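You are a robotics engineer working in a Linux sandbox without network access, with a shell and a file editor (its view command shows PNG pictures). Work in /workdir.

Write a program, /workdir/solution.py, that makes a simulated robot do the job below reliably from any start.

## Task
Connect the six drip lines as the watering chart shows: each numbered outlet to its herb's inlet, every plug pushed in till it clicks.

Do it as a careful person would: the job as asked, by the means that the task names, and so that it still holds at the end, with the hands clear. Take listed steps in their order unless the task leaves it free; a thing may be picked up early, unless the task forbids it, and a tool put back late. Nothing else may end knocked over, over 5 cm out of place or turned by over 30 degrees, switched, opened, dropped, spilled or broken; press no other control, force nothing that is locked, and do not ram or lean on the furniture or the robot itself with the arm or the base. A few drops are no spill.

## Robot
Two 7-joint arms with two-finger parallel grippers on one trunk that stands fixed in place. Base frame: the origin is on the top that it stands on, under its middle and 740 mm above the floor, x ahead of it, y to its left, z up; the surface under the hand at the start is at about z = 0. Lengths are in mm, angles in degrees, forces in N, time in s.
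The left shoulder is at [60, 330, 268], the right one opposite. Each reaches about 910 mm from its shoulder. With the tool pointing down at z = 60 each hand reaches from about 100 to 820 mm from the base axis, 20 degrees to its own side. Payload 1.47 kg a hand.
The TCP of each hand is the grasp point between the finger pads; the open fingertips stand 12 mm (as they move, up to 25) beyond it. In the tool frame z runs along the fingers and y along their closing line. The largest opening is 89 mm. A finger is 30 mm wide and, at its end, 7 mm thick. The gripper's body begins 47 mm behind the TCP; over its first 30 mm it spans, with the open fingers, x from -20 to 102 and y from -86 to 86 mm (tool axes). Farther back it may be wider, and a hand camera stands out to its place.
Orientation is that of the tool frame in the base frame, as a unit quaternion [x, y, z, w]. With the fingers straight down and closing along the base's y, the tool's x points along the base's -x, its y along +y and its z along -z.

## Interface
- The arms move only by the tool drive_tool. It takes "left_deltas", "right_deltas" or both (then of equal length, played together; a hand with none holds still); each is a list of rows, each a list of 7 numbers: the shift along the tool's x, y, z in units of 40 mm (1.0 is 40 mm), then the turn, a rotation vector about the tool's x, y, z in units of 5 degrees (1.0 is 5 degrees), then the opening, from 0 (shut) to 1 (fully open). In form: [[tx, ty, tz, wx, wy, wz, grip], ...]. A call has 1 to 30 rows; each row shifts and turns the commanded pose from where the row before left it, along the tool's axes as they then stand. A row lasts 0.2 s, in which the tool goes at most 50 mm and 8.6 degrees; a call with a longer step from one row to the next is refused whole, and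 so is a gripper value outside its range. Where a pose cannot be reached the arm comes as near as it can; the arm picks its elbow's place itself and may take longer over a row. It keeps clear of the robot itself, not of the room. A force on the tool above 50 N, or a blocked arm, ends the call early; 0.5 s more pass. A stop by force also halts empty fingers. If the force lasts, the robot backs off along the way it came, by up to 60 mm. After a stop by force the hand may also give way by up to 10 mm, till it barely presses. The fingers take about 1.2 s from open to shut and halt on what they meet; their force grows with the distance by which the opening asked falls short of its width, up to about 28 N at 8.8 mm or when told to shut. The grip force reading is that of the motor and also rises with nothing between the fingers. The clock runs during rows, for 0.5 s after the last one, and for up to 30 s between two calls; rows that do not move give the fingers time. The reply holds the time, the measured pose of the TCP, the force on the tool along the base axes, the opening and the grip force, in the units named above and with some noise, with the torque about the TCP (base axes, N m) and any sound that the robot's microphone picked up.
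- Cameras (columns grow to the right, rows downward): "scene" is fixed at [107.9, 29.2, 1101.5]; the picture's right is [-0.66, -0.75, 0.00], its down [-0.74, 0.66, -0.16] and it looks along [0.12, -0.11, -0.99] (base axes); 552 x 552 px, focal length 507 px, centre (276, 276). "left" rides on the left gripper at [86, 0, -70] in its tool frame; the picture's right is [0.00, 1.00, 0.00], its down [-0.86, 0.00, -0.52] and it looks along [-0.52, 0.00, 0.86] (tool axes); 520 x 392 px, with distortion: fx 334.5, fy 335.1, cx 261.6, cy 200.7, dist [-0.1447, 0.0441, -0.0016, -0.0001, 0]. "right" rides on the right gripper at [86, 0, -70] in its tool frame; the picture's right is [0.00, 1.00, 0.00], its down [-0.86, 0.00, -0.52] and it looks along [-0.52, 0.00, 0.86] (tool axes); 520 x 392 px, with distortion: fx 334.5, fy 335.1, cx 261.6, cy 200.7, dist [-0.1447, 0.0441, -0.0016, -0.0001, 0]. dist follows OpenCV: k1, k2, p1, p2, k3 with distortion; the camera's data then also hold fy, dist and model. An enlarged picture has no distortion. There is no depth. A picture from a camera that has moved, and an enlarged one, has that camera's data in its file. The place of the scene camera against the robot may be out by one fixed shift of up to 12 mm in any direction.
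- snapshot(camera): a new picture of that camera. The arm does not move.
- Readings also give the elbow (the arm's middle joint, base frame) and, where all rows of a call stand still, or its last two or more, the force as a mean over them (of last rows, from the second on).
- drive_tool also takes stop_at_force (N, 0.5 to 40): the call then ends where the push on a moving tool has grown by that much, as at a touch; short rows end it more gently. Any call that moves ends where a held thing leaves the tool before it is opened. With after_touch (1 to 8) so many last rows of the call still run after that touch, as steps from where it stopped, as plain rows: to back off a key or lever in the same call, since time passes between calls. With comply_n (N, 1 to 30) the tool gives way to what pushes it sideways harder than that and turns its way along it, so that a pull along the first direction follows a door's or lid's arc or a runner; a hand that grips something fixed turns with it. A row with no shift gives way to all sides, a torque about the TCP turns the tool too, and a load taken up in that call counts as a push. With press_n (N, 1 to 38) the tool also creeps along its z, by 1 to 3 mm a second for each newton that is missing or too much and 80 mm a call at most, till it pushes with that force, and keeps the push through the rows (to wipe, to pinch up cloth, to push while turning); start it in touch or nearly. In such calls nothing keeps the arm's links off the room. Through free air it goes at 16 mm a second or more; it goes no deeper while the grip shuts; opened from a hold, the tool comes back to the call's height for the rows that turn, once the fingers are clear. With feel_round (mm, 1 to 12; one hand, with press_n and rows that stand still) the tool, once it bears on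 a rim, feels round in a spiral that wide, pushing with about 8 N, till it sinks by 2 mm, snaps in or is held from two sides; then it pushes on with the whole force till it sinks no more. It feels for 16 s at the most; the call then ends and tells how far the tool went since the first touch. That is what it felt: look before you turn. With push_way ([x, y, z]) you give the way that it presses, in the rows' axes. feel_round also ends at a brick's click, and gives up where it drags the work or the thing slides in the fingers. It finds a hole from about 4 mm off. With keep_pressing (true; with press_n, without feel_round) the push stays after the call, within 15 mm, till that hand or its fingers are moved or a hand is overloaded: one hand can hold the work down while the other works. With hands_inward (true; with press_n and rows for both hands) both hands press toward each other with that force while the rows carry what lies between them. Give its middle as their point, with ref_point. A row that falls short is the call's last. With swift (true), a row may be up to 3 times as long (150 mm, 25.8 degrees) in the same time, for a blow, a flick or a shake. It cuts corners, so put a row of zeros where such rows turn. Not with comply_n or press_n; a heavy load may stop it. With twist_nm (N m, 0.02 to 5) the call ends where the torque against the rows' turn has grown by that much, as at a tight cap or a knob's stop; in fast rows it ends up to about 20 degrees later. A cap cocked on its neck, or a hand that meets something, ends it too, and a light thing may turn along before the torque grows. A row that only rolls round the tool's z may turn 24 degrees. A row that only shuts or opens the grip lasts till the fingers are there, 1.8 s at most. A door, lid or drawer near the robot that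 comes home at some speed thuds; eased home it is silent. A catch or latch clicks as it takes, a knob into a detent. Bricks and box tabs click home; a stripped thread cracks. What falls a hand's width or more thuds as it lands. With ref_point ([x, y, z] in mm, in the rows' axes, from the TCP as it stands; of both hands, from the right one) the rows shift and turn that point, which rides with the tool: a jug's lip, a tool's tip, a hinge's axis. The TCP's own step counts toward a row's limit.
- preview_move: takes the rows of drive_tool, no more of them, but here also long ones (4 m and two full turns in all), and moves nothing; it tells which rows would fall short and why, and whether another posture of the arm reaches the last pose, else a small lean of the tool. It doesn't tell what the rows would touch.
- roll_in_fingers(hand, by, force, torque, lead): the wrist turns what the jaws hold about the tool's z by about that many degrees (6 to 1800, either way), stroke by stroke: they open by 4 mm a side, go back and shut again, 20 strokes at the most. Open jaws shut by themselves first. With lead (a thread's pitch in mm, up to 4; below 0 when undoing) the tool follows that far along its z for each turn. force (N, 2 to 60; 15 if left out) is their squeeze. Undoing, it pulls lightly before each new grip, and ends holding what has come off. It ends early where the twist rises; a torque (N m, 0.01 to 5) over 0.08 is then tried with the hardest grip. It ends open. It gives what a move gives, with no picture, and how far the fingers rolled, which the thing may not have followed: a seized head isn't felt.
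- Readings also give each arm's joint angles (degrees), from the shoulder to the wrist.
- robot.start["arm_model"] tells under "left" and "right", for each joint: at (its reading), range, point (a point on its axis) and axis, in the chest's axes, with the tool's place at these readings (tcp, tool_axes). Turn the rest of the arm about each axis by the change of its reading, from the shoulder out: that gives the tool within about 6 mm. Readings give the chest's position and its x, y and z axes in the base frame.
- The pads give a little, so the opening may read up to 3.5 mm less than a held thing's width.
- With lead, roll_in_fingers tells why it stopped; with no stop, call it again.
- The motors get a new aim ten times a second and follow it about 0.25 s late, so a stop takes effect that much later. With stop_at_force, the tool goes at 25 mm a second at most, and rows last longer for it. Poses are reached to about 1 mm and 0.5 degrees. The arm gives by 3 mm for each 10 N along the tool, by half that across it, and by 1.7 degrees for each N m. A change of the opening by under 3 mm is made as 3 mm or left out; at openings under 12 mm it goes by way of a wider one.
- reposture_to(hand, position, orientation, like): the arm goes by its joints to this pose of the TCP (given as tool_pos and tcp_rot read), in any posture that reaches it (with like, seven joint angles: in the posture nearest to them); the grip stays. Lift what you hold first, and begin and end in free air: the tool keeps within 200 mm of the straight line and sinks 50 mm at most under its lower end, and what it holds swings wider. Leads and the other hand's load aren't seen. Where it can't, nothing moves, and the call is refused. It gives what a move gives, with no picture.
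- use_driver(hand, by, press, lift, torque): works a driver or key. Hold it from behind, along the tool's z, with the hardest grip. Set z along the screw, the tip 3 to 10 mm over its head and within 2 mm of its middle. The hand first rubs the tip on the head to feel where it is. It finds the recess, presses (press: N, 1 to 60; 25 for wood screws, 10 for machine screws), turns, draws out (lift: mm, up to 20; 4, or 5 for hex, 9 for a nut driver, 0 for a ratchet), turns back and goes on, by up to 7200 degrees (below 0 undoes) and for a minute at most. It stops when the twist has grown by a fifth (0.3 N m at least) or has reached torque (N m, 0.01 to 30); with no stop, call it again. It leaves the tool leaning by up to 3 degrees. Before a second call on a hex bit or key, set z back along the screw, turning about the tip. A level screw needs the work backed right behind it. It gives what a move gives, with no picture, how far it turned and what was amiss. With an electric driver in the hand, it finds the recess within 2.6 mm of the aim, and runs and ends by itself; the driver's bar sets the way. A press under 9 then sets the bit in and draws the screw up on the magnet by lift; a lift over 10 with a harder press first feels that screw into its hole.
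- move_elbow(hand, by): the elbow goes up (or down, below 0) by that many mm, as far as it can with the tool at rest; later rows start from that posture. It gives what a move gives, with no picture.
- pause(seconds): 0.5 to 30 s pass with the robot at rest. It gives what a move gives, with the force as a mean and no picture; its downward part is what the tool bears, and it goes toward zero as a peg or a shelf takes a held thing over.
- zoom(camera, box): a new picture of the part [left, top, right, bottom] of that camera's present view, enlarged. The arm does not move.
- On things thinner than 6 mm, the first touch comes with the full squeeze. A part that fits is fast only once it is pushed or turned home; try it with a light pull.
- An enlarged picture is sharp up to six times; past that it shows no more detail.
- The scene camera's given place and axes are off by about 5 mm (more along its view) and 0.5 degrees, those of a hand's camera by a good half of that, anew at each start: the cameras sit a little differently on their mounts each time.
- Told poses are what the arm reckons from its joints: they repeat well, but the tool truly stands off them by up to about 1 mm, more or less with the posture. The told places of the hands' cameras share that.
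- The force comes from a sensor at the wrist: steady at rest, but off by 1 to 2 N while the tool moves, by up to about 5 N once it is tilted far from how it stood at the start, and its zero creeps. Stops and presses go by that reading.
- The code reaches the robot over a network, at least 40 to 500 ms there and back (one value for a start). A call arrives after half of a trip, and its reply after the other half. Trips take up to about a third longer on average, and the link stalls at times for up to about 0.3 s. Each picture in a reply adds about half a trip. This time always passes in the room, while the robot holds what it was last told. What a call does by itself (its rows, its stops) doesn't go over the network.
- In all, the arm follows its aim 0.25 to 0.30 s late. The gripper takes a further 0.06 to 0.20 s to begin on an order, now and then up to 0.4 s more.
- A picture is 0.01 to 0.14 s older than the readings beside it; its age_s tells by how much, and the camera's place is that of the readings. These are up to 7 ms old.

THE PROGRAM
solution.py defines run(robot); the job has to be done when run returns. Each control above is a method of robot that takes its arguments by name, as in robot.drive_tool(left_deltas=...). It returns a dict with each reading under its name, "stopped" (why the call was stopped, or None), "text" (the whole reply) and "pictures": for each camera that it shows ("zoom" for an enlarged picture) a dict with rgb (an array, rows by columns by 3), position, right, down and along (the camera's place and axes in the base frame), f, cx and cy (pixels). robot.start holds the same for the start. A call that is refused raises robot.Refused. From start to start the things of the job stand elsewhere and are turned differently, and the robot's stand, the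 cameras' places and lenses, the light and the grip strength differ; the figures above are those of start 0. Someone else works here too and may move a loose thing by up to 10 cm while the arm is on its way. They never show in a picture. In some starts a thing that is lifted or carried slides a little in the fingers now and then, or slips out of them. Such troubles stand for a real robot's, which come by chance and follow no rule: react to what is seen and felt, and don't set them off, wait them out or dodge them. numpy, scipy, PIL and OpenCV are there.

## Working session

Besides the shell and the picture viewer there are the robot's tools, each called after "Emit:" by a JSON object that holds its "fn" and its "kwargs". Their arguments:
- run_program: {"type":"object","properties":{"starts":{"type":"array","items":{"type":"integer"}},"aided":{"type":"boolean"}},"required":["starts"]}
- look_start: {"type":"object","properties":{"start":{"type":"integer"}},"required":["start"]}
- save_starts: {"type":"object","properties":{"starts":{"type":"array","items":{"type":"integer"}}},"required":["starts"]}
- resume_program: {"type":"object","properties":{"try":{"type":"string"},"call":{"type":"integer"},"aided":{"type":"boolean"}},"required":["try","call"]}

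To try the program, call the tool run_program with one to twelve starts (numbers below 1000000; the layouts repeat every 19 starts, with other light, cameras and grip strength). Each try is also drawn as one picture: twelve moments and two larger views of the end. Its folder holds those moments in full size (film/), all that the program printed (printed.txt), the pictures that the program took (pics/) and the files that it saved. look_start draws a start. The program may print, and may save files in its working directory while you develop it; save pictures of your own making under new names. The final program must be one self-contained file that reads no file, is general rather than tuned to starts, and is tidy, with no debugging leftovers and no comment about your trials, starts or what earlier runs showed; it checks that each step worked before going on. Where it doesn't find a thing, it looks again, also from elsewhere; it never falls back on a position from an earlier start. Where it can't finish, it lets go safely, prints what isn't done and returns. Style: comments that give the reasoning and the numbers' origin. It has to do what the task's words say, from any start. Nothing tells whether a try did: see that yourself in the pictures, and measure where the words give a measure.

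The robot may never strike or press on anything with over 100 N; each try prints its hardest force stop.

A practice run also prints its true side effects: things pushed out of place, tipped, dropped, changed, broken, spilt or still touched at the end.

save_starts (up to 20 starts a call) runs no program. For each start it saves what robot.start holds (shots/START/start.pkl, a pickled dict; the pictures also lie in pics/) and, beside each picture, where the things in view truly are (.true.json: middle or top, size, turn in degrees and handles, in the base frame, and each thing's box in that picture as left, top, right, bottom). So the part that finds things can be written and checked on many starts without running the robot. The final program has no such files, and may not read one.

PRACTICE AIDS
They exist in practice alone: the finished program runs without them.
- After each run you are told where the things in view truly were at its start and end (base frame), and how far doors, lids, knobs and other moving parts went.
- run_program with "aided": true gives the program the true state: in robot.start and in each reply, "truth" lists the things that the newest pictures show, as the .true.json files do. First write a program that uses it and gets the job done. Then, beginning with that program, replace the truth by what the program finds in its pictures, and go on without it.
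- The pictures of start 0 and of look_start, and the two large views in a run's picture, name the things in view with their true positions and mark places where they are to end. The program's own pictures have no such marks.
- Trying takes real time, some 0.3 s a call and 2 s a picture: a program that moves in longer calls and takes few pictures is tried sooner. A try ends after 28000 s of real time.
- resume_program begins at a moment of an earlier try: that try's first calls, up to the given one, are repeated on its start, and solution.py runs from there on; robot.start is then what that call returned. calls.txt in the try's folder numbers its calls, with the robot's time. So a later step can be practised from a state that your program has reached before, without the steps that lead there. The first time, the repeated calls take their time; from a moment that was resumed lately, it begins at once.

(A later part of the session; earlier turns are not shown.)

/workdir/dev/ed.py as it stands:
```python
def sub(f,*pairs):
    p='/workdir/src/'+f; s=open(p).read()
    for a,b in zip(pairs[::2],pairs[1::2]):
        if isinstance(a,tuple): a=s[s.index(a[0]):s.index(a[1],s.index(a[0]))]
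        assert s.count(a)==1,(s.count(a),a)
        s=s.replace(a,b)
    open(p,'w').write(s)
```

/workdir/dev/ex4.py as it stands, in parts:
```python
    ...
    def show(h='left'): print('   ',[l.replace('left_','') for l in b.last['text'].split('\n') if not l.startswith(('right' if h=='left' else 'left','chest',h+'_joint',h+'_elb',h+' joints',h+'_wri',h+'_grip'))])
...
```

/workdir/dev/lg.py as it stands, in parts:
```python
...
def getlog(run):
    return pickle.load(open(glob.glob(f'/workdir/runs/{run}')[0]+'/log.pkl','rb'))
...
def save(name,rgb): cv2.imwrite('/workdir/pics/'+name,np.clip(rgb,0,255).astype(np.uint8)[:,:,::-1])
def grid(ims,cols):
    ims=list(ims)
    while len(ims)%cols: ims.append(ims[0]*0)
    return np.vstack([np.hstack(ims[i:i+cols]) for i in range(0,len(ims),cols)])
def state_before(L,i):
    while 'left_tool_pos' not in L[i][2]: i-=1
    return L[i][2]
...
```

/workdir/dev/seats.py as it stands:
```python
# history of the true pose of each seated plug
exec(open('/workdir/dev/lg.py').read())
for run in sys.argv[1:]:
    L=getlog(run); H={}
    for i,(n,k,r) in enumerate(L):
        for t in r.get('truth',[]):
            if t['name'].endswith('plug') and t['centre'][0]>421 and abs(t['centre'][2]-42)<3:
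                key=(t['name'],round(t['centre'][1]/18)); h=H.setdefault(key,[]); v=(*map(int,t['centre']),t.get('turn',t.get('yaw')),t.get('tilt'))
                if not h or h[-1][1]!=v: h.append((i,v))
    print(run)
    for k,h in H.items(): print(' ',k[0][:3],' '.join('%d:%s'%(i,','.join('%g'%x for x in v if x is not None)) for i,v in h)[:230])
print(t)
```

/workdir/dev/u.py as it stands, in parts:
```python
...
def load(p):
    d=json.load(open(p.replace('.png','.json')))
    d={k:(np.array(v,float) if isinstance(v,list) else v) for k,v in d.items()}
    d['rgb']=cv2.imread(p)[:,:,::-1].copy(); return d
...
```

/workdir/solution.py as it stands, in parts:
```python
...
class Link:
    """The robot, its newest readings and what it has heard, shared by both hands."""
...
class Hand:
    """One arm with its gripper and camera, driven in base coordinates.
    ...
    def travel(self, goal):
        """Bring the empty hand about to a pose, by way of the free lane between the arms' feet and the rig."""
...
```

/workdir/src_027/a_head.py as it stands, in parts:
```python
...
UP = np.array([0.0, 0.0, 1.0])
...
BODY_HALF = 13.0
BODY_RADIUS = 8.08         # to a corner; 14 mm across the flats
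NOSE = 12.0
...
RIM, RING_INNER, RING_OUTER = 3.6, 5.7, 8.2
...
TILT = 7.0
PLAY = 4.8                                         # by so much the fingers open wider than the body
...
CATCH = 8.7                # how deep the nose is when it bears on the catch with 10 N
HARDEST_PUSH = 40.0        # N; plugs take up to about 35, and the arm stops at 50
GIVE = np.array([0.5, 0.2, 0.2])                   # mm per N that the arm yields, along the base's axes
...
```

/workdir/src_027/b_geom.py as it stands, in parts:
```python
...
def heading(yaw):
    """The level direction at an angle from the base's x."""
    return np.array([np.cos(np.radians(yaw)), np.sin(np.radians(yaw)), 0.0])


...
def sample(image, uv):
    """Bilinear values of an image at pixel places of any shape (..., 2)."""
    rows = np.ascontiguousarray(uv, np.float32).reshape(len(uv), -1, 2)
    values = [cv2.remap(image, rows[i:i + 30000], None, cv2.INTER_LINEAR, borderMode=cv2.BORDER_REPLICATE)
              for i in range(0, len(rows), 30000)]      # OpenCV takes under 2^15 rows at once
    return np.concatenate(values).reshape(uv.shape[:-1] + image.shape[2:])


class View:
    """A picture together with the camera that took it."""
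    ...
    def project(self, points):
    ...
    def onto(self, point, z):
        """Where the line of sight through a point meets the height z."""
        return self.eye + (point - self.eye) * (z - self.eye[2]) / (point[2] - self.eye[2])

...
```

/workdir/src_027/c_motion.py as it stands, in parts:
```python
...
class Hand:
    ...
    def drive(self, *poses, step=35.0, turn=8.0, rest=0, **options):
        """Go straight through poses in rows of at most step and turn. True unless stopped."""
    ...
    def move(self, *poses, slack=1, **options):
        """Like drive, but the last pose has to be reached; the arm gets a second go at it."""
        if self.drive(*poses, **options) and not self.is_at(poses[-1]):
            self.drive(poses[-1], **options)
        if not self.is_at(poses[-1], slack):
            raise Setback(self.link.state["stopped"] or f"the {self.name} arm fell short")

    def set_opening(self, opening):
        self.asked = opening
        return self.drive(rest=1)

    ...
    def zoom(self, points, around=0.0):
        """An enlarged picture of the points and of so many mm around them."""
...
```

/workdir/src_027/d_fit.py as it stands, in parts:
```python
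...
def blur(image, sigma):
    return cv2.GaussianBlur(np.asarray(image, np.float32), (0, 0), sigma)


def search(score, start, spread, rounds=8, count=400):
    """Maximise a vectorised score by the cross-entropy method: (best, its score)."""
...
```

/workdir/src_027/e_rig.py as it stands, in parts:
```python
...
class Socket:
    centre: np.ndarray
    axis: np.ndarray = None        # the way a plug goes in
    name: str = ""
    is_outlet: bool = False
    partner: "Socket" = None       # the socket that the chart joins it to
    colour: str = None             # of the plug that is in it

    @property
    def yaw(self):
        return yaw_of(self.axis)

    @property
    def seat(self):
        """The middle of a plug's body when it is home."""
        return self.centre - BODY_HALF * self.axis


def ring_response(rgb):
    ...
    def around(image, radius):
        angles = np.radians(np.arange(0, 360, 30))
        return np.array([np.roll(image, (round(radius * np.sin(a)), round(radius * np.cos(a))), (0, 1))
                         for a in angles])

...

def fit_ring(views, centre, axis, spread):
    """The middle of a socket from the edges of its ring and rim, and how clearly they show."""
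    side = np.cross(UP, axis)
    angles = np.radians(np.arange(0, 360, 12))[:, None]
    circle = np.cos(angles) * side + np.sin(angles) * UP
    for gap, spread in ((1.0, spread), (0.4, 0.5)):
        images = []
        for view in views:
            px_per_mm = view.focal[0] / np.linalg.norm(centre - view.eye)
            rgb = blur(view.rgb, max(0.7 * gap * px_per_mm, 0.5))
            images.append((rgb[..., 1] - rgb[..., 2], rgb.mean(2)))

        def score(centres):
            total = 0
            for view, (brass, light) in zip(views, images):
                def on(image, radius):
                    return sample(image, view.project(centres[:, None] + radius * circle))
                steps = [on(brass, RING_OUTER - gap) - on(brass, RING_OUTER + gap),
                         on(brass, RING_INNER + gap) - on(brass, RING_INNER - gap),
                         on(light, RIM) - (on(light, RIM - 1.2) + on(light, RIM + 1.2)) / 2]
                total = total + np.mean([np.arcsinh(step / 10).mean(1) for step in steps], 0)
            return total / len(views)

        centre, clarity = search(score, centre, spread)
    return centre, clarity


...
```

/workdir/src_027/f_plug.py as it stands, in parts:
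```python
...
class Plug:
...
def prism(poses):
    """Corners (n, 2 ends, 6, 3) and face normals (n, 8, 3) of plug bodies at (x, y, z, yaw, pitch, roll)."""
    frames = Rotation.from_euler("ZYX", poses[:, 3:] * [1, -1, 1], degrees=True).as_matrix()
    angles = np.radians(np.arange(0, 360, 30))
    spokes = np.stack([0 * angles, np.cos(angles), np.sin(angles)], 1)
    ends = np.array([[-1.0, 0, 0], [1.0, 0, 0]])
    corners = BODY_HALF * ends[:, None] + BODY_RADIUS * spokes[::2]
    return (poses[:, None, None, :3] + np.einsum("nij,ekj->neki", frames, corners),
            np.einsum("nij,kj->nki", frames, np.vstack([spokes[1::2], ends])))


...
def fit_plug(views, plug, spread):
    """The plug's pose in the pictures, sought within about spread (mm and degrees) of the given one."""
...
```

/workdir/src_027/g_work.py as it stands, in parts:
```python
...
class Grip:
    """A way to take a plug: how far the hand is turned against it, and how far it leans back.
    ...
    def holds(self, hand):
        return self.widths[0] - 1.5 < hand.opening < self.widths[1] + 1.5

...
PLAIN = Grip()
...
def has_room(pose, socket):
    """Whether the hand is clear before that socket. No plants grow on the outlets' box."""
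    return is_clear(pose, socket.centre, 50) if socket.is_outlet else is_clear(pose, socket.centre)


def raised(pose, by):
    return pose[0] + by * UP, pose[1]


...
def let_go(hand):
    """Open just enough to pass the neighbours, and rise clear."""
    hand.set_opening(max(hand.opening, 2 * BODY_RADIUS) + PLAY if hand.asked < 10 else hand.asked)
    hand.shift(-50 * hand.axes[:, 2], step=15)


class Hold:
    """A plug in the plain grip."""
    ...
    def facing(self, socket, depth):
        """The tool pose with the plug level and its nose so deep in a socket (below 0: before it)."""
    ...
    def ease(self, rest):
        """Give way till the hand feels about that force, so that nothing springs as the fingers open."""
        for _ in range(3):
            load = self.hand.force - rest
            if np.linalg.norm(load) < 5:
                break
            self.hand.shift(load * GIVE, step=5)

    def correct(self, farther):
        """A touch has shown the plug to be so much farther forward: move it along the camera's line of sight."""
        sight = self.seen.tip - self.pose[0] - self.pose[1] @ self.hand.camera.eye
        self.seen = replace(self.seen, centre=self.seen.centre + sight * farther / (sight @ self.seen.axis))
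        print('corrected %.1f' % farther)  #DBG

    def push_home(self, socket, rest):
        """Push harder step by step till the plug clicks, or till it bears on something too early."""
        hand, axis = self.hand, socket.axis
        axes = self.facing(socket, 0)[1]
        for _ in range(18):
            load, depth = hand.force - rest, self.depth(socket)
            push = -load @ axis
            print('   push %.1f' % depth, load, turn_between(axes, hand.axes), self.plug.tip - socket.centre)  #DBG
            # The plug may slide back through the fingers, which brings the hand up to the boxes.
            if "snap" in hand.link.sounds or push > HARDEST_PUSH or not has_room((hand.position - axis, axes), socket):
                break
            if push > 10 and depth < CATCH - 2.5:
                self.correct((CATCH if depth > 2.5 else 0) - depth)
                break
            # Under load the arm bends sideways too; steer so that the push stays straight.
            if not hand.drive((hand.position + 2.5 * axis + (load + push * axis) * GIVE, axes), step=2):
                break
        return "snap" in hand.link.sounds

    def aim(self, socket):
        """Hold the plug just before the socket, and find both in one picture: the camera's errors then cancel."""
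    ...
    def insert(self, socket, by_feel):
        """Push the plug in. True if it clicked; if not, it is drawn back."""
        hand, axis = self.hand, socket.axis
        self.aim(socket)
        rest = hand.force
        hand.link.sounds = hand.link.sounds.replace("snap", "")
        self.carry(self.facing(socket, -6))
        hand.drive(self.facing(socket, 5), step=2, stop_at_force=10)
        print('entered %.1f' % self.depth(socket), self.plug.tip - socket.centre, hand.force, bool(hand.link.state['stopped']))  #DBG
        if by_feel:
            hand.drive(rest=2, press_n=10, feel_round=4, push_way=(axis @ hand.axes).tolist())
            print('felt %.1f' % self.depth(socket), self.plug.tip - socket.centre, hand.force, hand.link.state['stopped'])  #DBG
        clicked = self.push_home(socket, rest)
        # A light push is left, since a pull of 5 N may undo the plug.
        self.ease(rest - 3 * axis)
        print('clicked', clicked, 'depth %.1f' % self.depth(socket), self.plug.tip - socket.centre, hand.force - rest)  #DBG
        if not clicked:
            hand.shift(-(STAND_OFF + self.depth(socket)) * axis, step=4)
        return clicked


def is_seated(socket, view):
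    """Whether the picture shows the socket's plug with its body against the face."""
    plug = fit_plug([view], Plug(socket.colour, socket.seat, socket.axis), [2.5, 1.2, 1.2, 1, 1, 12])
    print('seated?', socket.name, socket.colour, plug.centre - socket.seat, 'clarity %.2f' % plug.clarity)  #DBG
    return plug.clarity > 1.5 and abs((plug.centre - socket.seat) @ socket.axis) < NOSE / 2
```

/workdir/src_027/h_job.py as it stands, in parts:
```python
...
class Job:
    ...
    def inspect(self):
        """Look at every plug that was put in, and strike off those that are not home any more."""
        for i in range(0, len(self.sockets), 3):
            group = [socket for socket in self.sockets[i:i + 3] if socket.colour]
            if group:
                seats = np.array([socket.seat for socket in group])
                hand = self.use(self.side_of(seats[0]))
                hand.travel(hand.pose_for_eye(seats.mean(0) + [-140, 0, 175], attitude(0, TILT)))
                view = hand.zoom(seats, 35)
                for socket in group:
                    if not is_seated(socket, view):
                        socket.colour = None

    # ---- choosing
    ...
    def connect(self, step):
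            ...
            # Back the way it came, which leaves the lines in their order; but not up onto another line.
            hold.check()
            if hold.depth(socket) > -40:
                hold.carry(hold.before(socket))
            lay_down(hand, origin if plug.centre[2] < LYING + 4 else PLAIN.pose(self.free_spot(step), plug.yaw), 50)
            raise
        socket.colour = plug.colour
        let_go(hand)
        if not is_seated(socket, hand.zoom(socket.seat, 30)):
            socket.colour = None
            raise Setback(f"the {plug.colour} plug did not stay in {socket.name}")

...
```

View /workdir/pics/a.png

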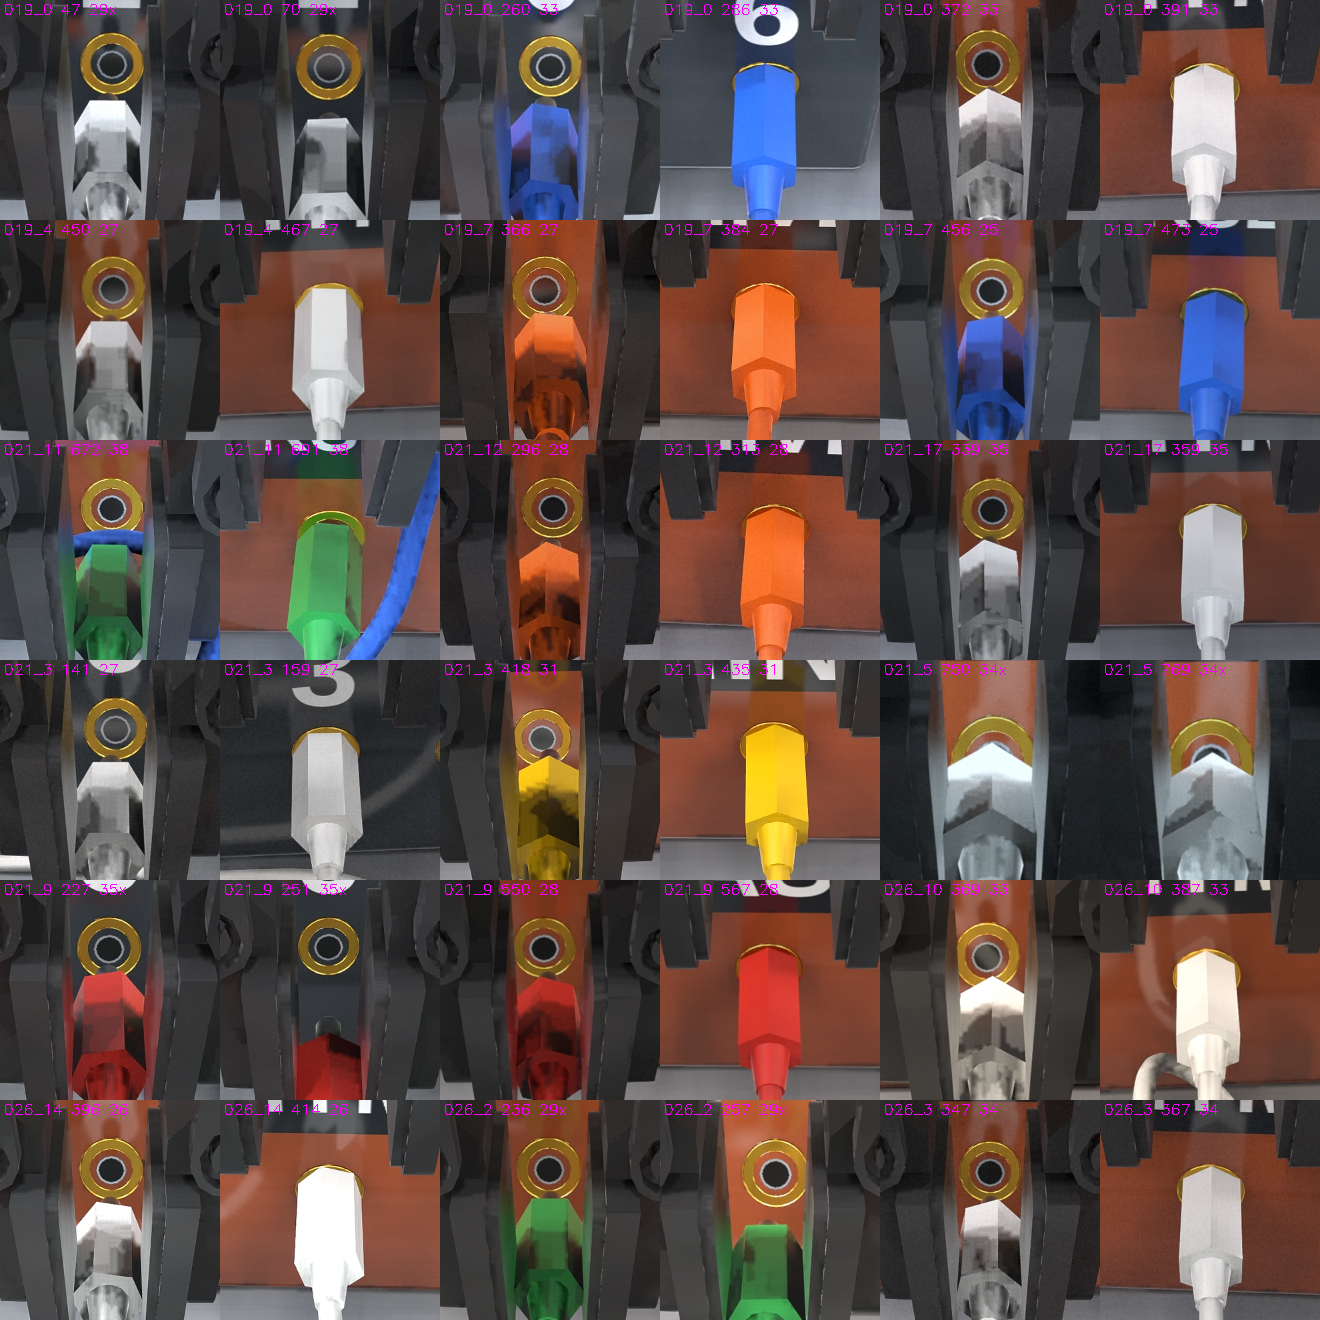

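```bash
cd /workdir && cat > dev/seatdata.py <<'E'
# collect after-pictures with socket, truth
exec(open('/workdir/dev/lg.py').read())
import re
nums=lambda s: np.array([float(v) for v in s.split()])
D=[]
for run in sorted(sum([glob.glob('/workdir/runs/'+g) for g in sys.argv[1:]],[])):
    name=os.path.basename(run); L=getlog(name); S={}; mounts=[]; fresh=False
    for l in open(run+'/printed.txt'):
        if m:=re.match(r'\[\d+\] mount \[(.*)\]',l): mounts.append(nums(m[1]))
        if m:=re.match(r'\[\d+\] (\w+let \d from the left) \[(.*)\] (\S+) (.*)',l): S[m[1]]=[nums(m[2]),heading(float(m[3]))]
        if m:=re.search(r"STEP.*\('(\w+let \d from the left)",l): cur=m[1]
        if m:=re.match(r'\[\d+\] ring \[(.*)\] clarity (\S+)',l):
            if float(m[2])>1.4: S[cur][0]=S[cur][0]+nums(m[1])
        if 'clicked True' in l: fresh=True
        if m:=re.match(r'\[(\d+)\] seated\? (.* left) (\w+)',l):
            i=int(m[1]); h=L[i][1]['camera']; R=Rotation.from_quat(state_before(L,i)[h+'_tcp_rot']).as_matrix()
            c,a=S[m[2]]; t=None
            for j in range(i,max(i-30,0),-1):
                T=[t for t in L[j][2].get('truth',[]) if t['name']==m[3]+' plug' and np.linalg.norm(t['centre']-c)<28]
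                if T: t=T[0]; break
            D.append(dict(run=name,i=i,fresh=fresh,colour=m[3],centre=c.copy(),axis=a,pic=list(L[i][2]['pictures'].values())[0],shift=R@mounts[-1 if h=='left' else -2],true=t and t['centre'][0],name=m[2])); fresh=False
pickle.dump(D,open('/tmp/seats.pkl','wb')); print(len(D))
E
python3 dev/seatdata.py '019_start*' '021_start*' '026_start*'
cat > /tmp/g.py <<'E'
exec(open('/workdir/dev/lg.py').read())
import multiprocessing as mp
cv2.setNumThreads(1)
D=pickle.load(open('/tmp/seats.pkl','rb'))
def one(k):
    d=D[k]; p=dict(d['pic']); p['rgb']=cv2.imdecode(p['rgb'],1); v=View(p,d['shift']); s=Socket(d['centre'],d['axis'])
    plug = fit_plug([v], Plug(d['colour'], s.seat, s.axis), [2.5, 1.2, 1.2, 1, 1, 12])
    return plug.centre,plug.axis,plug.roll,plug.clarity
with mp.get_context('fork').Pool(2) as P: F=P.map(one,range(len(D)))
pickle.dump(F,open('/tmp/seatfits.pkl','wb'))
E
time python3 /tmp/g.py
```

```text
681
real	1m11.537s
user	2m12.500s
sys	0m7.905s
```

```bash
cd /workdir && cat > /tmp/g2.py <<'E'
exec(open('/workdir/dev/lg.py').read())
np.set_printoptions(precision=2)
D=pickle.load(open('/tmp/seats.pkl','rb')); F=pickle.load(open('/tmp/seatfits.pkl','rb'))
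def ring_top(view, front, axis):
    # the ring's upper outer edge, sought along the axis
    gaps=np.arange(-3,12,0.1)
    a=np.radians(np.arange(45,136,6))[:,None]; arc=np.cos(a)*np.cross(UP,axis)+np.sin(a)*UP
    rgb=blur(view.rgb,1.0); brass=rgb[...,1]-rgb[...,2]
    c=front+gaps[:,None,None]*axis
    st=sample(brass,view.project(c+(RING_OUTER-0.5)*arc))-sample(brass,view.project(c+(RING_OUTER+0.5)*arc))
    sc=np.arcsinh(st/10).mean(1); return gaps[sc.argmax()],sc.max()
R=[]
for d,f in zip(D,F):
    p=dict(d['pic']); p['rgb']=cv2.imdecode(p['rgb'],1); v=View(p,d['shift'])
    front=f[0]+13*f[1]; fr=v.onto(front,d['centre'][2])
    g1=(d['centre']-fr)@d['axis']; g2,sc=ring_top(v,fr,d['axis'])
    d.update(g1=g1,g2=g2,sc=sc,cl=f[3])
for fresh in (True,False):
    for t in (425,426,427,428,None):
        S=[d for d in D if d['fresh']==fresh and d['true']==t]
        if S: print(fresh,t,len(S),*[ (k,np.percentile([d[k] for d in S],[0,5,50,95,100])) for k in ('g1','g2','sc')])
print([(d['run'],d['i'],d['true']) for d in D if d['true'] not in (425,426,427,428,None)])
ims=[]
for d in sorted([d for d in D if d['fresh']],key=lambda d:-d['g2'])[:21]+sorted([d for d in D if d['fresh']],key=lambda d:d['g2'])[:3]:
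    p=dict(d['pic']); p['rgb']=cv2.imdecode(p['rgb'],1); v=View(p,d['shift']); u=v.project(d['centre']); s=0.6
    im=np.ascontiguousarray(cv2.warpAffine(v.rgb,np.array([[s,0,u[0]-100*s],[0,s,u[1]-100*s]]),(200,200),flags=cv2.WARP_INVERSE_MAP|cv2.INTER_CUBIC)[::-1,::-1])
    cv2.putText(im,'%s %d'%(d['run'].replace('start',''),d['i']),(3,14),0,0.5,(255,0,255),1);cv2.putText(im,'%.1f %.1f %s'%(d['g1'],d['g2'],d['true']),(3,30),0,0.5,(255,0,255),1); ims.append(im)
save('a.png',grid(ims,6))
E
python3 /tmp/g2.py
```

```text
True 425 1 ('g1', array([3.97, 3.97, 3.97, 3.97, 3.97])) ('g2', array([3.2, 3.2, 3.2, 3.2, 3.2])) ('sc', array([2.35, 2.35, 2.35, 2.35, 2.35]))
True 426 2 ('g1', array([-0.67, -0.64, -0.44, -0.23, -0.21])) ('g2', array([-0.1 , -0.03,  0.55,  1.14,  1.2 ])) ('sc', array([2.39, 2.4 , 2.47, 2.53, 2.54]))
True 427 114 ('g1', array([-5.44, -1.93, -0.4 ,  0.66,  1.34])) ('g2', array([-1.3 , -1.03,  0.8 ,  1.5 ,  1.8 ])) ('sc', array([1.98, 2.05, 2.47, 2.76, 2.83]))
True 428 232 ('g1', array([-4.72, -2.29, -0.91,  0.01,  0.42])) ('g2', array([-1.4, -1.1,  0.3,  0.7,  1. ])) ('sc', array([1.78, 2.06, 2.49, 2.75, 2.95]))
True None 56 ('g1', array([-6.19, -1.73, -0.6 ,  0.29,  0.66])) ('g2', array([-0.5 ,  0.28,  0.5 ,  1.2 ,  1.6 ])) ('sc', array([2.14, 2.19, 2.58, 2.75, 2.85]))
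False 425 1 ('g1', array([3.61, 3.61, 3.61, 3.61, 3.61])) ('g2', array([-1.4, -1.4, -1.4, -1.4, -1.4])) ('sc', array([1.02, 1.02, 1.02, 1.02, 1.02]))
False 426 1 ('g1', array([-1.35, -1.35, -1.35, -1.35, -1.35])) ('g2', array([-0.8, -0.8, -0.8, -0.8, -0.8])) ('sc', array([1.98, 1.98, 1.98, 1.98, 1.98]))
False 427 70 ('g1', array([-2.62, -2.22, -0.21,  1.29,  1.89])) ('g2', array([-2.2 , -1.25,  1.  , 11.56, 11.9 ])) ('sc', array([0.49, 0.62, 1.9 , 2.26, 2.59]))
False 428 163 ('g1', array([-3.9 , -2.88, -0.97,  0.61,  1.52])) ('g2', array([-2. , -0.9,  0.5, 11.1, 11.9])) ('sc', array([0.47, 0.62, 1.83, 2.41, 2.62]))
False None 41 ('g1', array([-2.48, -2.05, -0.6 ,  0.65,  1.08])) ('g2', array([-0.4,  0.5,  2. , 11.1, 11.9])) ('sc', array([0.45, 0.46, 0.69, 2.29, 2.48]))
[]
```

View /workdir/pics/a.png

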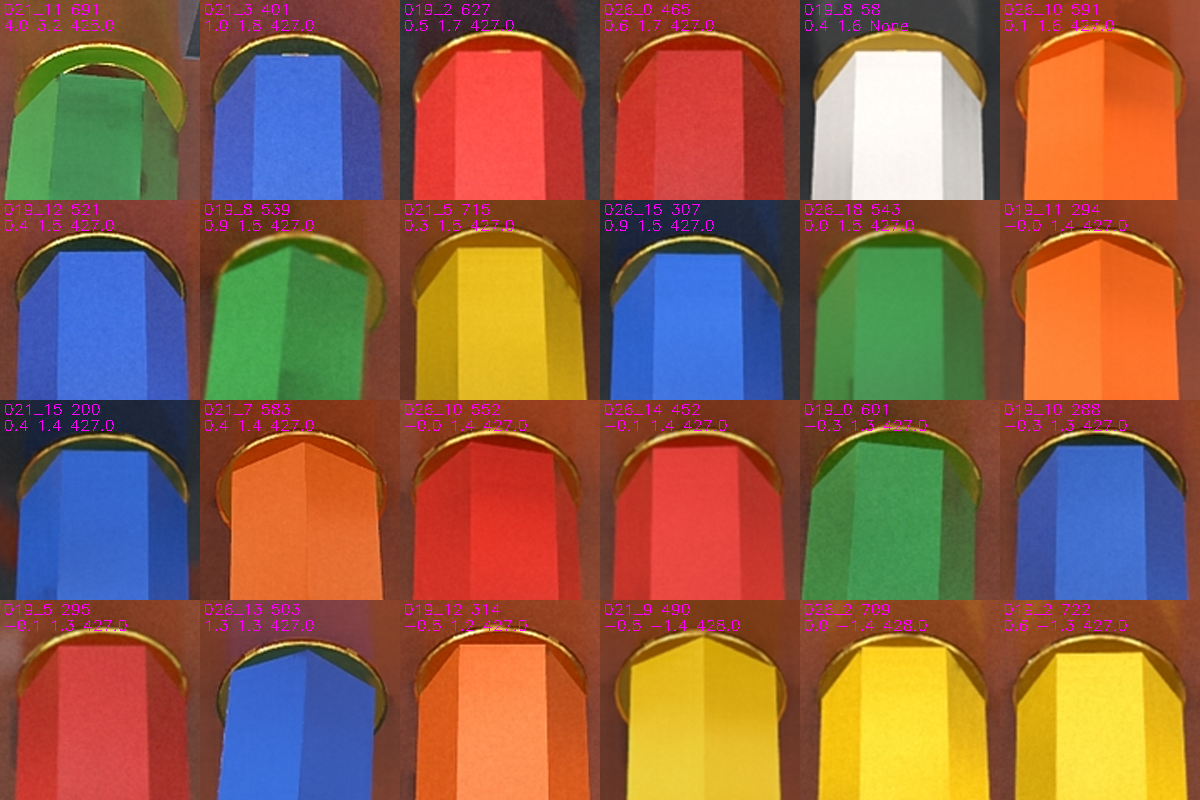

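```bash
cd /workdir && cat > /tmp/g3.py <<'E'
exec(open('/workdir/dev/lg.py').read())
np.set_printoptions(precision=2)
D=pickle.load(open('/tmp/seats.pkl','rb')); F=pickle.load(open('/tmp/seatfits.pkl','rb'))
def ring_top(view, front, axis, mode):
    gaps=np.arange(-2,7,0.1)
    a=np.radians(np.arange(40,141,5))[:,None]; arc=np.cos(a)*np.cross(UP,axis)+np.sin(a)*UP
    light=blur(view.rgb[...,1] if mode&1 else view.rgb[...,:2].mean(2),0.8)
    on=lambda r: sample(light,view.project(front+gaps[:,None,None]*axis+r*arc))
    if mode&2: st=on(RING_OUTER-0.5)-np.maximum(on(RING_OUTER+0.7),on(RING_OUTER-1.7))
    else: st=on(RING_OUTER-0.5)-(on(RING_OUTER+0.7)+on(RING_OUTER-1.7))/2
    sc=np.arcsinh(st/10).mean(1); return gaps[sc.argmax()],sc.max()
for d,f in zip(D,F):
    if not d['fresh']: continue
    p=dict(d['pic']); p['rgb']=cv2.imdecode(p['rgb'],1); v=View(p,d['shift'])
    fr=v.onto(f[0]+13*f[1],d['centre'][2]); d['g1']=(d['centre']-fr)@d['axis']
    d['r']=[ring_top(v,fr,d['axis'],m) for m in range(4)]
for m in range(4):
    for t in (425,426,427,428,None):
        S=[d for d in D if d['fresh'] and d['true']==t]
        print(m,t,len(S),*[np.percentile([d['r'][m][k] for d in S],[0,5,50,95,100]) for k in (0,1)])
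print([(d['run'],d['i'],round(d['g1'],1)) for d in D if d['fresh'] and d['g1']<-3])
E
python3 /tmp/g3.py
```

```text
0 425 1 [3.5 3.5 3.5 3.5 3.5] [2.48 2.48 2.48 2.48 2.48]
0 426 2 [-0.1  -0.01  0.75  1.52  1.6 ] [2.2  2.22 2.41 2.61 2.63]
0 427 114 [-1.3  -0.8   0.9   1.64  1.8 ] [1.39 1.79 2.63 3.03 3.22]
0 428 232 [-1.9  -1.6   0.4   0.75  1.1 ] [1.1  1.5  2.48 3.   3.14]
0 None 56 [-1.9  -1.7  -0.85  1.15  1.7 ] [1.22 1.25 1.7  2.21 2.59]
1 425 1 [3.4 3.4 3.4 3.4 3.4] [2.46 2.46 2.46 2.46 2.46]
1 426 2 [0.   0.08 0.8  1.52 1.6 ] [2.38 2.4  2.55 2.71 2.73]
1 427 114 [-1.7  -0.8   0.9   1.54  1.8 ] [1.53 1.72 2.67 3.03 3.19]
1 428 232 [-1.9  -1.44  0.4   0.8   1.2 ] [1.13 1.54 2.48 2.95 3.14]
1 None 56 [-1.8  -1.72 -1.5   1.13  1.7 ] [1.19 1.38 1.73 2.07 2.51]
2 425 1 [3.5 3.5 3.5 3.5 3.5] [2.39 2.39 2.39 2.39 2.39]
2 426 2 [0.   0.08 0.8  1.52 1.6 ] [1.31 1.34 1.59 1.84 1.87]
2 427 114 [-1.   -0.7   1.    2.81  5.5 ] [-0.05 -0.    2.23  2.84  3.06]
2 428 232 [-1.   -0.8   0.5   5.85  6.9 ] [-0.29 -0.07  2.03  2.8   2.96]
2 None 56 [-2.    0.88  4.2   6.05  6.9 ] [-0.25 -0.16 -0.02  0.44  1.32]
3 425 1 [3.5 3.5 3.5 3.5 3.5] [1.76 1.76 1.76 1.76 1.76]
3 426 2 [0.   0.09 0.85 1.62 1.7 ] [1.59 1.64 2.09 2.53 2.58]
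3 427 114 [-0.9  -0.7   1.    3.14  5.  ] [-0.05  0.01  2.33  2.94  3.14]
3 428 232 [-0.9  -0.7   0.5   5.64  6.9 ] [-0.26 -0.05  1.87  2.85  3.11]
3 None 56 [-2.    1.05  4.05  6.5   6.9 ] [-0.25 -0.12 -0.02  0.28  1.08]
[('019_start10', 142, np.float64(-4.2)), ('019_start10', 390, np.float64(-4.1)), ('019_start3', 283, np.float64(-4.7)), ('019_start3', 437, np.float64(-5.4)), ('019_start9', 84, np.float64(-6.2))]
```

```bash
cd /workdir && cat > /tmp/g3.py <<'E'
exec(open('/workdir/dev/lg.py').read())
np.set_printoptions(precision=2)
D=pickle.load(open('/tmp/seats.pkl','rb')); F=pickle.load(open('/tmp/seatfits.pkl','rb'))
def ring_top(view, front, axis, mode):
    gaps=np.arange(0,10,0.1)
    a=np.radians(np.arange(40,141,5))[:,None]; arc=np.cos(a)*np.cross(UP,axis)+np.sin(a)*UP
    light=blur(view.rgb[...,1]-view.rgb[...,2],0.8)
    on=lambda r: sample(light,view.project(front+gaps[:,None,None]*axis+r*arc))
    st=on(RING_OUTER-0.5)-on(RING_OUTER+0.5)
    sc=np.arcsinh(st/10).mean(1) if mode==0 else np.percentile(np.arcsinh(st/10),25,axis=1)
    return gaps[sc.argmax()],sc.max()
for d,f in zip(D,F):
    p=dict(d['pic']); p['rgb']=cv2.imdecode(p['rgb'],1); v=View(p,d['shift'])
    fr=v.onto(f[0]+13*f[1],d['centre'][2]); d['g1']=(d['centre']-fr)@d['axis']
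    d['r']=[ring_top(v,fr,d['axis'],m) for m in range(2)]
for m in range(2):
  for fresh in (True,False):
    for t in (425,426,427,428,None):
        S=[d for d in D if d['fresh']==fresh and d['true']==t]
        print(m,fresh,t,len(S),*[np.percentile([d['r'][m][k] for d in S],[0,5,50,95,100]) for k in (0,1)])
  for t in (427,428):
        S=[d for d in D if d['fresh'] and d['true']==t and d['colour']=='yellow']
        print(m,'yellow',t,len(S),*[np.percentile([d['r'][m][k] for d in S],[0,5,50,95,100]) for k in (0,1)])
E
python3 /tmp/g3.py; grep -n "seated?" runs/026_start3/printed.txt | head -2;  python3 dev/seats.py 026_start3 | grep "ora" | cut -c1-200
```

```text
0 True 425 1 [3.2 3.2 3.2 3.2 3.2] [2.35 2.35 2.35 2.35 2.35]
0 True 426 2 [0.   0.06 0.6  1.14 1.2 ] [2.4  2.41 2.48 2.55 2.55]
0 True 427 114 [0.  0.  0.9 1.5 1.8] [0.59 1.23 2.4  2.79 2.88]
0 True 428 232 [0.  0.  0.3 0.7 1. ] [0.52 1.04 2.35 2.77 3.  ]
0 True None 56 [0.   0.28 0.5  1.12 1.6 ] [2.18 2.2  2.6  2.76 2.87]
0 False 425 1 [2.3 2.3 2.3 2.3 2.3] [0.83 0.83 0.83 0.83 0.83]
0 False 426 1 [0. 0. 0. 0. 0.] [1.78 1.78 1.78 1.78 1.78]
0 False 427 70 [0.  0.  1.  9.9 9.9] [0.24 0.36 1.68 2.32 2.6 ]
0 False 428 163 [0.  0.  0.4 9.9 9.9] [0.35 0.48 1.68 2.36 2.63]
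0 False None 41 [0.  0.5 1.4 9.9 9.9] [0.17 0.37 0.75 2.35 2.53]
0 yellow 427 22 [0.  0.  0.9 1.2 1.5] [0.59 0.98 2.32 2.6  2.61]
0 yellow 428 48 [0.   0.   0.2  0.69 0.9 ] [0.52 0.72 2.36 2.69 2.77]
1 True 425 1 [3.4 3.4 3.4 3.4 3.4] [2.27 2.27 2.27 2.27 2.27]
1 True 426 2 [0.   0.06 0.6  1.14 1.2 ] [2.37 2.38 2.44 2.51 2.52]
1 True 427 114 [0.   0.   0.85 1.5  1.8 ] [0.27 0.86 2.33 2.74 2.83]
1 True 428 232 [0.  0.  0.4 0.7 1. ] [0.2  0.68 2.25 2.71 2.96]
1 True None 56 [0.   0.2  0.5  1.23 1.6 ] [2.05 2.12 2.53 2.71 2.84]
1 False 425 1 [2.4 2.4 2.4 2.4 2.4] [0.55 0.55 0.55 0.55 0.55]
1 False 426 1 [0. 0. 0. 0. 0.] [1.56 1.56 1.56 1.56 1.56]
1 False 427 70 [0.  0.  1.  9.9 9.9] [0.03 0.19 1.54 2.26 2.52]
1 False 428 163 [0.  0.  0.4 9.9 9.9] [0.07 0.21 1.56 2.26 2.49]
1 False None 41 [0.  0.5 1.3 9.9 9.9] [-0.04  0.19  0.52  2.31  2.53]
1 yellow 427 22 [0.  0.  0.9 1.1 1.5] [0.27 0.64 2.29 2.55 2.56]
1 yellow 428 48 [0.   0.   0.3  0.66 0.8 ] [0.2  0.4  2.25 2.62 2.67]
46:[79] seated? outlet 5 from the left orange [-0.8  0.4  0.9] clarity 3.24
71:[113] seated? inlet 3 from the left orange [ 1.2  0.3 -0.6] clarity 3.47
  ora 72:422,-214,42,36,90 73:423,-214,42,35,90 74:424,-214,42,71,90 75:426,-214,42,-71,90 76:426,-214,42,-154,90 77:426,-214,42,-149,90 93:426,-214,42,-151,90 94:426,-214,42,-152,90 95:426,-214,42,-1
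  ora 105:422,31,42,-92,90 106:423,31,42,-92,90 107:424,31,42,-92,90 108:426,31,42,-92,90 109:428,31,42,-91,91 110:428,31,42,-90,91 132:428,30,42,-90,91 142:428,30,42,-89,91 168:428,30,42,-89,90 240:4
```

```bash
cd /workdir && cat > /tmp/e.py <<'E'
exec(open('/workdir/dev/ed.py').read())
s=open('/workdir/src/g_work.py').read()
s=s[:s.index('def is_seated(')]+'''def gap_at(socket, view):
    """How far the body of the socket's plug stands off the face in a picture; infinite if it shows no plug there."""
    plug = fit_plug([view], Plug(socket.colour, socket.seat, socket.axis), [2.5, 1.2, 1.2, 1, 1, 12])
    if plug.clarity < 1.5:
        return np.inf
    # One picture leaves the distance open, but the nose is at the hole's height.
    front = view.onto(plug.centre + BODY_HALF * plug.axis, socket.centre[2])
    # The ring's upper edge tells best where the face is, if it shows above the body.
    gaps = np.arange(0, NOSE - 2, 0.1)
    centres, arc = front + gaps[:, None, None] * socket.axis, spokes(socket.axis, np.arange(40, 141, 5))
    brass = blur(view.rgb[..., 1] - view.rgb[..., 2], 0.8)
    inner, outer = (sample(brass, view.project(centres + (RING_OUTER + d) * arc)) for d in (-0.5, 0.5))
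    edge = np.arcsinh((inner - outer) / 10).mean(1)
    print('seated?', socket.name, socket.colour, plug.centre - socket.seat, 'clarity %.2f' % plug.clarity, 'gap %.1f %.1f edge %.1f' % ((socket.centre - front) @ socket.axis, gaps[edge.argmax()], edge.max()))  #DBG
    return gaps[edge.argmax()] if edge.max() > 1.5 else (socket.centre - front) @ socket.axis


def press(hand, socket, gap):
    """Push a plug again that stands off by that gap, after freeing a line that may be caught in the gap."""
    plug = Plug(socket.colour, socket.seat - gap * socket.axis, socket.axis)
    pose = PLAIN.pose(plug.centre, socket.yaw)
    # Leaning back twice as far as usual, the hand has room to touch the face with its fingertips.
    # Then they wipe down it on both sides of the plug, to 5 mm below its body.
    position, axes = raised(Grip(0, 2 * TILT).pose(socket.seat, socket.yaw), 30)
    hand.move((position, axes), step=10, stop_at_force=8)
    hand.drive((position + 6 * socket.axis, axes), step=1, stop_at_force=3)
    print('touched', hand.position - position, hand.force, bool(hand.link.state['stopped']))  #DBG
    top = hand.position - socket.axis, axes
    hand.drive(top, raised(top, -42), step=5, stop_at_force=12)
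    print('wiped', hand.position - position, hand.force, bool(hand.link.state['stopped']))  #DBG
    hand.move((position, axes), raised(pose, 30), pose, step=5, stop_at_force=8)
    hand.set_opening(0)
    print('shut', hand.opening, hand.force, hand.position[2], hand.link.state['stopped'])  #DBG
    if PLAIN.holds(hand):
        hand.link.sounds += "snap" * bool(gap < NOSE - CATCH + 1)      # past the catch, no click is to come
        Hold(hand, plug).push_home(socket, hand.force)
    let_go(hand)


def secure(hand, socket):
    """See from close above that the socket's plug sits flush, or make it so. False if it is not in."""
    gap = gap_at(socket, hand.zoom(socket.seat, 30))
    while FLUSH < gap < np.inf and socket.pressed < 2:
        socket.pressed += 1
        press(hand, socket, gap)
        gap = gap_at(socket, hand.zoom(socket.seat, 30))
    return gap < NOSE / 2

'''
open('/workdir/src/g_work.py','w').write(s)
E
tail -c 300 src/g_work.py | cat -A | tail -4; head -c 200 src/h_job.py | cat -A | head -4
cat >> /tmp/g3.py <<'E'
g=lambda d: d['r'][0][0] if d['r'][0][1]>1.5 else d['g1']
for d in sorted(D,key=lambda d:-g(d))[:10]: print(d['run'],d['i'],d['fresh'],d['true'],d['colour'],'%.1f %.1f'%(g(d),d['g1']),np.array(d['r'][0]))
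E
python3 /tmp/g3.py | tail -10
```

```text
g = fit_plug([view], Plug(socket.colour, socket.seat, socket.axis), [2.5, 1.2, 1.2, 1, 1, 12])$
    print('seated?', socket.name, socket.colour, plug.centre - socket.seat, 'clarity %.2f' % plug.clarity)  #DBG$
    return plug.clarity > 1.5 and abs((plug.centre - socket.seat) @ socket.axis) < NOSE / 2$
# --------------------------------------------------------------- the whole job$
$
@dataclass$
class Step:$
021_start11 714 False 425.0 green 3.6 3.6 [2.3  0.83]
021_start11 691 True 425.0 green 3.2 4.0 [3.2  2.35]
026_start3 531 False 427.0 orange 2.2 1.9 [2.2  1.99]
019_start8 557 False None white 1.9 1.1 [1.9  2.34]
026_start15 675 False 427.0 orange 1.9 0.8 [1.9  2.12]
019_start2 921 False 427.0 red 1.8 -0.0 [1.8  2.27]
021_start3 401 True 427.0 blue 1.8 1.0 [1.8  2.54]
019_start2 627 True 427.0 red 1.7 0.5 [1.7  2.79]
019_start8 560 False 427.0 orange 1.7 -0.1 [1.7  2.05]
026_start0 465 True 427.0 red 1.7 0.6 [1.7  2.13]
```

```bash
cd /workdir && python3 /tmp/e.py && cat > /tmp/e2.py <<'E'
exec(open('/workdir/dev/ed.py').read())
sub('g_work.py',
('    def push_home(self','        hand, axis = self.hand, socket.axis\n        axes = self.facing(socket, 0)'),
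'''    def push_home(self, socket, rest, clicked=False):
        """Push harder step by step till the plug is home, or bears on something too early. True if it has clicked."""
''',
'for _ in range(18):','for _ in range(22):',
('            # The plug may slide back through','                self.correct('),
'''            # The plug may slide back through the fingers, which brings the hand up to the boxes.
            if push > (FIRM_PUSH if clicked else HARDEST_PUSH) or not has_room((hand.position - axis, axes), socket):
                break
            # The click comes before the end of the way, so at least one more step follows it.
            clicked = clicked or "snap" in hand.link.sounds
            if not clicked and push > 10 and depth < CATCH - 2.5:
''',
'''                break
        return "snap" in hand.link.sounds
''','''                break
        # A light push is left, since a pull of 5 N may undo the plug.
        self.ease(rest - 3 * axis)
        return clicked or "snap" in hand.link.sounds
''',
'''        clicked = self.push_home(socket, rest)
        # A light push is left, since a pull of 5 N may undo the plug.
        self.ease(rest - 3 * axis)
''','''        clicked = self.push_home(socket, rest)
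''',
'''        hand.link.sounds += "snap" * bool(gap < NOSE - CATCH + 1)      # past the catch, no click is to come
        Hold(hand, plug).push_home(socket, hand.force)
''','''        Hold(hand, plug).push_home(socket, hand.force, clicked=gap < CLICKED)
''',
'    return gap < NOSE / 2\n\n','    return gap < CLICKED\n\n\n')
sub('a_head.py','''HARDEST_PUSH = 40.0 ''','''CLICKED, FLUSH = 4.5, 2.0  # the widest gap between body and face of a plug past the catch, and of one that is home
FIRM_PUSH = 18.0           # N; about what the catch takes, and less than makes a plug slide in the fingers
HARDEST_PUSH = 40.0 ''')
sub('e_rig.py','''def fit_ring(views, centre, axis, spread):
    """The middle of a socket from the edges of its ring and rim, and how clearly they show."""
    side = np.cross(UP, axis)
    angles = np.radians(np.arange(0, 360, 12))[:, None]
    circle = np.cos(angles) * side + np.sin(angles) * UP
''','''def spokes(axis, angles):
    """Unit vectors round a level axis; the one at 90 degrees points up."""
    angles = np.radians(angles)[:, None]
    return np.cos(angles) * np.cross(UP, axis) + np.sin(angles) * UP


def fit_ring(views, centre, axis, spread):
    """The middle of a socket from the edges of its ring and rim, and how clearly they show."""
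    circle = spokes(axis, np.arange(0, 360, 12))
''')
sub('f_plug.py','''    angles = np.radians(np.arange(0, 360, 30))
    spokes = np.stack([0 * angles, np.cos(angles), np.sin(angles)], 1)
''','''    radial = spokes(heading(0), np.arange(0, 360, 30))
''','spokes[::2]','radial[::2]','spokes[1::2]','radial[1::2]')
sub('h_job.py','''        """Look at every plug that was put in, and strike off those that are not home any more."""''',
'''        """Look at every plug that was put in. One that is not home any more is pressed again, or struck off."""''',
'''                    if not is_seated(socket, view):
                        socket.colour = None
''','''                    if gap_at(socket, view) > FLUSH:
                        hand.asked = 2 * BODY_RADIUS + PLAY
                        hand.travel(raised(PLAIN.pose(socket.seat - 6 * socket.axis, socket.yaw), 50))
                        if not secure(hand, socket):
                            socket.colour = None
''','if not is_seated(socket, hand.zoom(socket.seat, 30)):','if not secure(hand, socket):')
E
python3 /tmp/e2.py && sh dev/build.sh && grep -n -B3 -A3 "the whole job$" solution.py | cat -A | cut -c1-60; cat dev/t_spread.py; awk '$2>925 && $2<990' runs/027_start100/calls.txt | awk '{printf "%s:%s:%s ", $1,$2,substr($4,1,2)}'; echo; ls runs/027_start100/pics | grep png | awk -F_ '{printf "%d ", $1}' | tr ' ' '\n' | grep -n "^529\|^550"; grep -E "zoom|snapshot" runs/027_start100/calls.txt | awk '{print NR":"$1}' | sed -n '125,150p' | tr '\n' ' '; ls runs/027_start100/pics | grep -c png;  grep -cE "zoom|snapshot" runs/027_start100/calls.txt
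```

```text
undefined set() set()
unused set()
long [] lines 1629
1248-    return gap < CLICKED$
1249-$
1250-$
1251:# -----------------------------------------------------
1252-$
1253-@dataclass$
1254-class Step:$

def _run(robot):
    link = Link(robot)
    name = min(("left", "right"), key=lambda n: robot.start[n + "_tool_pos"][2])
    hand = Hand(link, name)
    pose = hand.pose; o = hand.asked = 21
    def look():
        hand.move(raised(pose, 45)); 
        return hand.zoom(at_height(pose[0], 9), 55).rgb[::-1, ::-1]
    ims = [look()]
    for press in (1.0, 2.0):
        hand.move(raised(pose, 8))
        hand.drive((at_height(pose[0], 26), pose[1]), step=2.5, stop_at_force=4)
        print('down', hand.position, hand.force)
        hand.shift(-press * UP); print('press', hand.position, hand.force)
        hand.set_opening(50); print('spread', hand.position, hand.force, hand.opening)
        hand.shift(25 * UP); hand.asked = o
        ims.append(look())
    hand.move(raised(pose, 8))
    hand.drive((at_height(pose[0], 26), pose[1]), step=2.5, stop_at_force=4)
    print('down', hand.position, hand.force)
    cv2.imwrite('spread.png', np.hstack(ims)[..., ::-1])
481:925.6:dr 482:926.9:dr 483:928.2:dr 484:929.5:dr 485:930.7:dr 486:932.0:dr 487:933.3:dr 488:934.6:dr 489:935.8:dr 490:937.1:dr 491:938.4:dr 492:939.6:dr 493:941.1:dr 494:942.2:dr 495:943.3:dr 496:945.0:dr 497:946.6:dr 498:946.9:zo 499:953.8:dr 500:954.1:zo 501:954.5:zo 502:957.4:dr 503:959.8:dr 504:960.1:zo 505:960.6:zo 506:964.8:dr 507:965.9:re 508:967.9:re 509:969.9:re 510:971.6:re 511:973.3:re 512:975.0:re 513:977.9:dr 514:978.2:zo 515:978.9:pr 516:982.5:dr 517:982.8:zo 518:984.8:dr 519:987.2:dr 520:988.5:dr 521:989.6:dr 
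122:529
123:550
125:514 126:517 127:525 128:533 129:546 130:554 131:555 132:558 133:559 134:561 135:564 136:572 137:585 138:587 139:588 140:591 141:592 142:594 143:597 144:605 145:620 146:622 147:623 148:626 149:627 150:629 165
162
```

```bash
cd /workdir && cat > /tmp/e.py <<'E'
exec(open('/workdir/dev/ed.py').read())
sub('e_rig.py','''    colour: str = None             # of the plug that is in it
''','''    colour: str = None             # of the plug that is in it
    pressed: int = 0               # how often a plug in it had to be pushed again
''')
E
python3 /tmp/e.py; cat > dev/t_press.py <<'E'

def _run(robot):
    link = Link(robot)
    name = min(("left", "right"), key=lambda n: robot.start[n + "_tool_pos"][2])
    hand = Hand(link, name)
    y = hand.position[1]
    colour = "red" if abs(y + 250) < 20 else "green"
    socket = Socket(np.array([440., y, 42]), heading(0), "x", colour == "red", colour=colour)
    print(name, hand.position, hand.joints)
    print(secure(hand, socket))
E
cat src/*.py dev/rec.py dev/t_press.py > solution.py
```

```text
(no output)
```

Emit:
{"fn": "resume_program", "kwargs": {"try": "027_start100", "call": 497, "aided": true}}

```text
start 100: the program ran to its end; ended at 959 s after 6 calls; force stops 0; side effects: red drip line a is still touched; green drip line is still touched; picture: runs/028_start100/film.png
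truly, at the start (base frame, mm): red drip line middle [217.0, -195.0, 5.0]; red plug middle [217.0, 112.0, 9.0], turned -110.0 degrees; red plug middle [217.0, -502.0, 9.0], turned -45.0 degrees; blue drip line middle [240.0, -123.0, 5.0]; blue plug middle [238.0, 184.0, 9.0], turned -125.0 degrees; blue plug middle [243.0, -430.0, 9.0], turned -108.0 degrees; yellow drip line middle [256.0, -190.0, 5.0]; yellow plug middle [260.0, 117.0, 9.0], turned -38.0 degrees; yellow plug middle [252.0, -497.0, 9.0], turned -112.0 degrees; green drip line middle [298.0, -182.0, 5.0]; green plug middle [301.0, 125.0, 9.0], turned -81.0 degrees; green plug middle [294.0, -489.0, 9.0], turned -74.0 degrees; orange drip line middle [338.0, -194.0, 5.0]; orange plug middle [341.0, 113.0, 9.0], turned 63.0 degrees; orange plug middle [343.0, -501.0, 9.0], turned 94.0 degrees; white drip line middle [363.0, -126.0, 5.0]
truly, at the end (base frame, mm): red drip line middle [262.0, -267.0, 13.0]; red plug middle [424.0, -249.0, 41.0], turned -87.0 degrees; red plug middle [217.0, -507.0, 9.0], turned -2.0 degrees; blue drip line middle [271.0, -235.0, 16.0]; blue plug middle [427.0, -177.0, 43.0], turned 175.0 degrees; blue plug middle [245.0, -497.0, 9.0], turned -179.0 degrees; yellow drip line middle [273.0, -9.0, 13.0]; yellow plug middle [334.0, 227.0, 9.0], turned -43.0 degrees; yellow plug middle [428.0, -70.0, 42.0], turned 93.0 degrees; green drip line middle [332.0, -121.0, 18.0]; green plug middle [299.0, 123.0, 10.0], turned -178.0 degrees; green plug middle [428.0, -142.0, 42.0], turned 93.0 degrees; orange drip line middle [344.0, -172.0, 27.0]; orange plug middle [427.0, 29.0, 42.0], turned -87.0 degrees; orange plug middle [427.0, -214.0, 41.0], turned 156.0 degrees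; white drip line middle [363.0, -201.0, 26.0]
```

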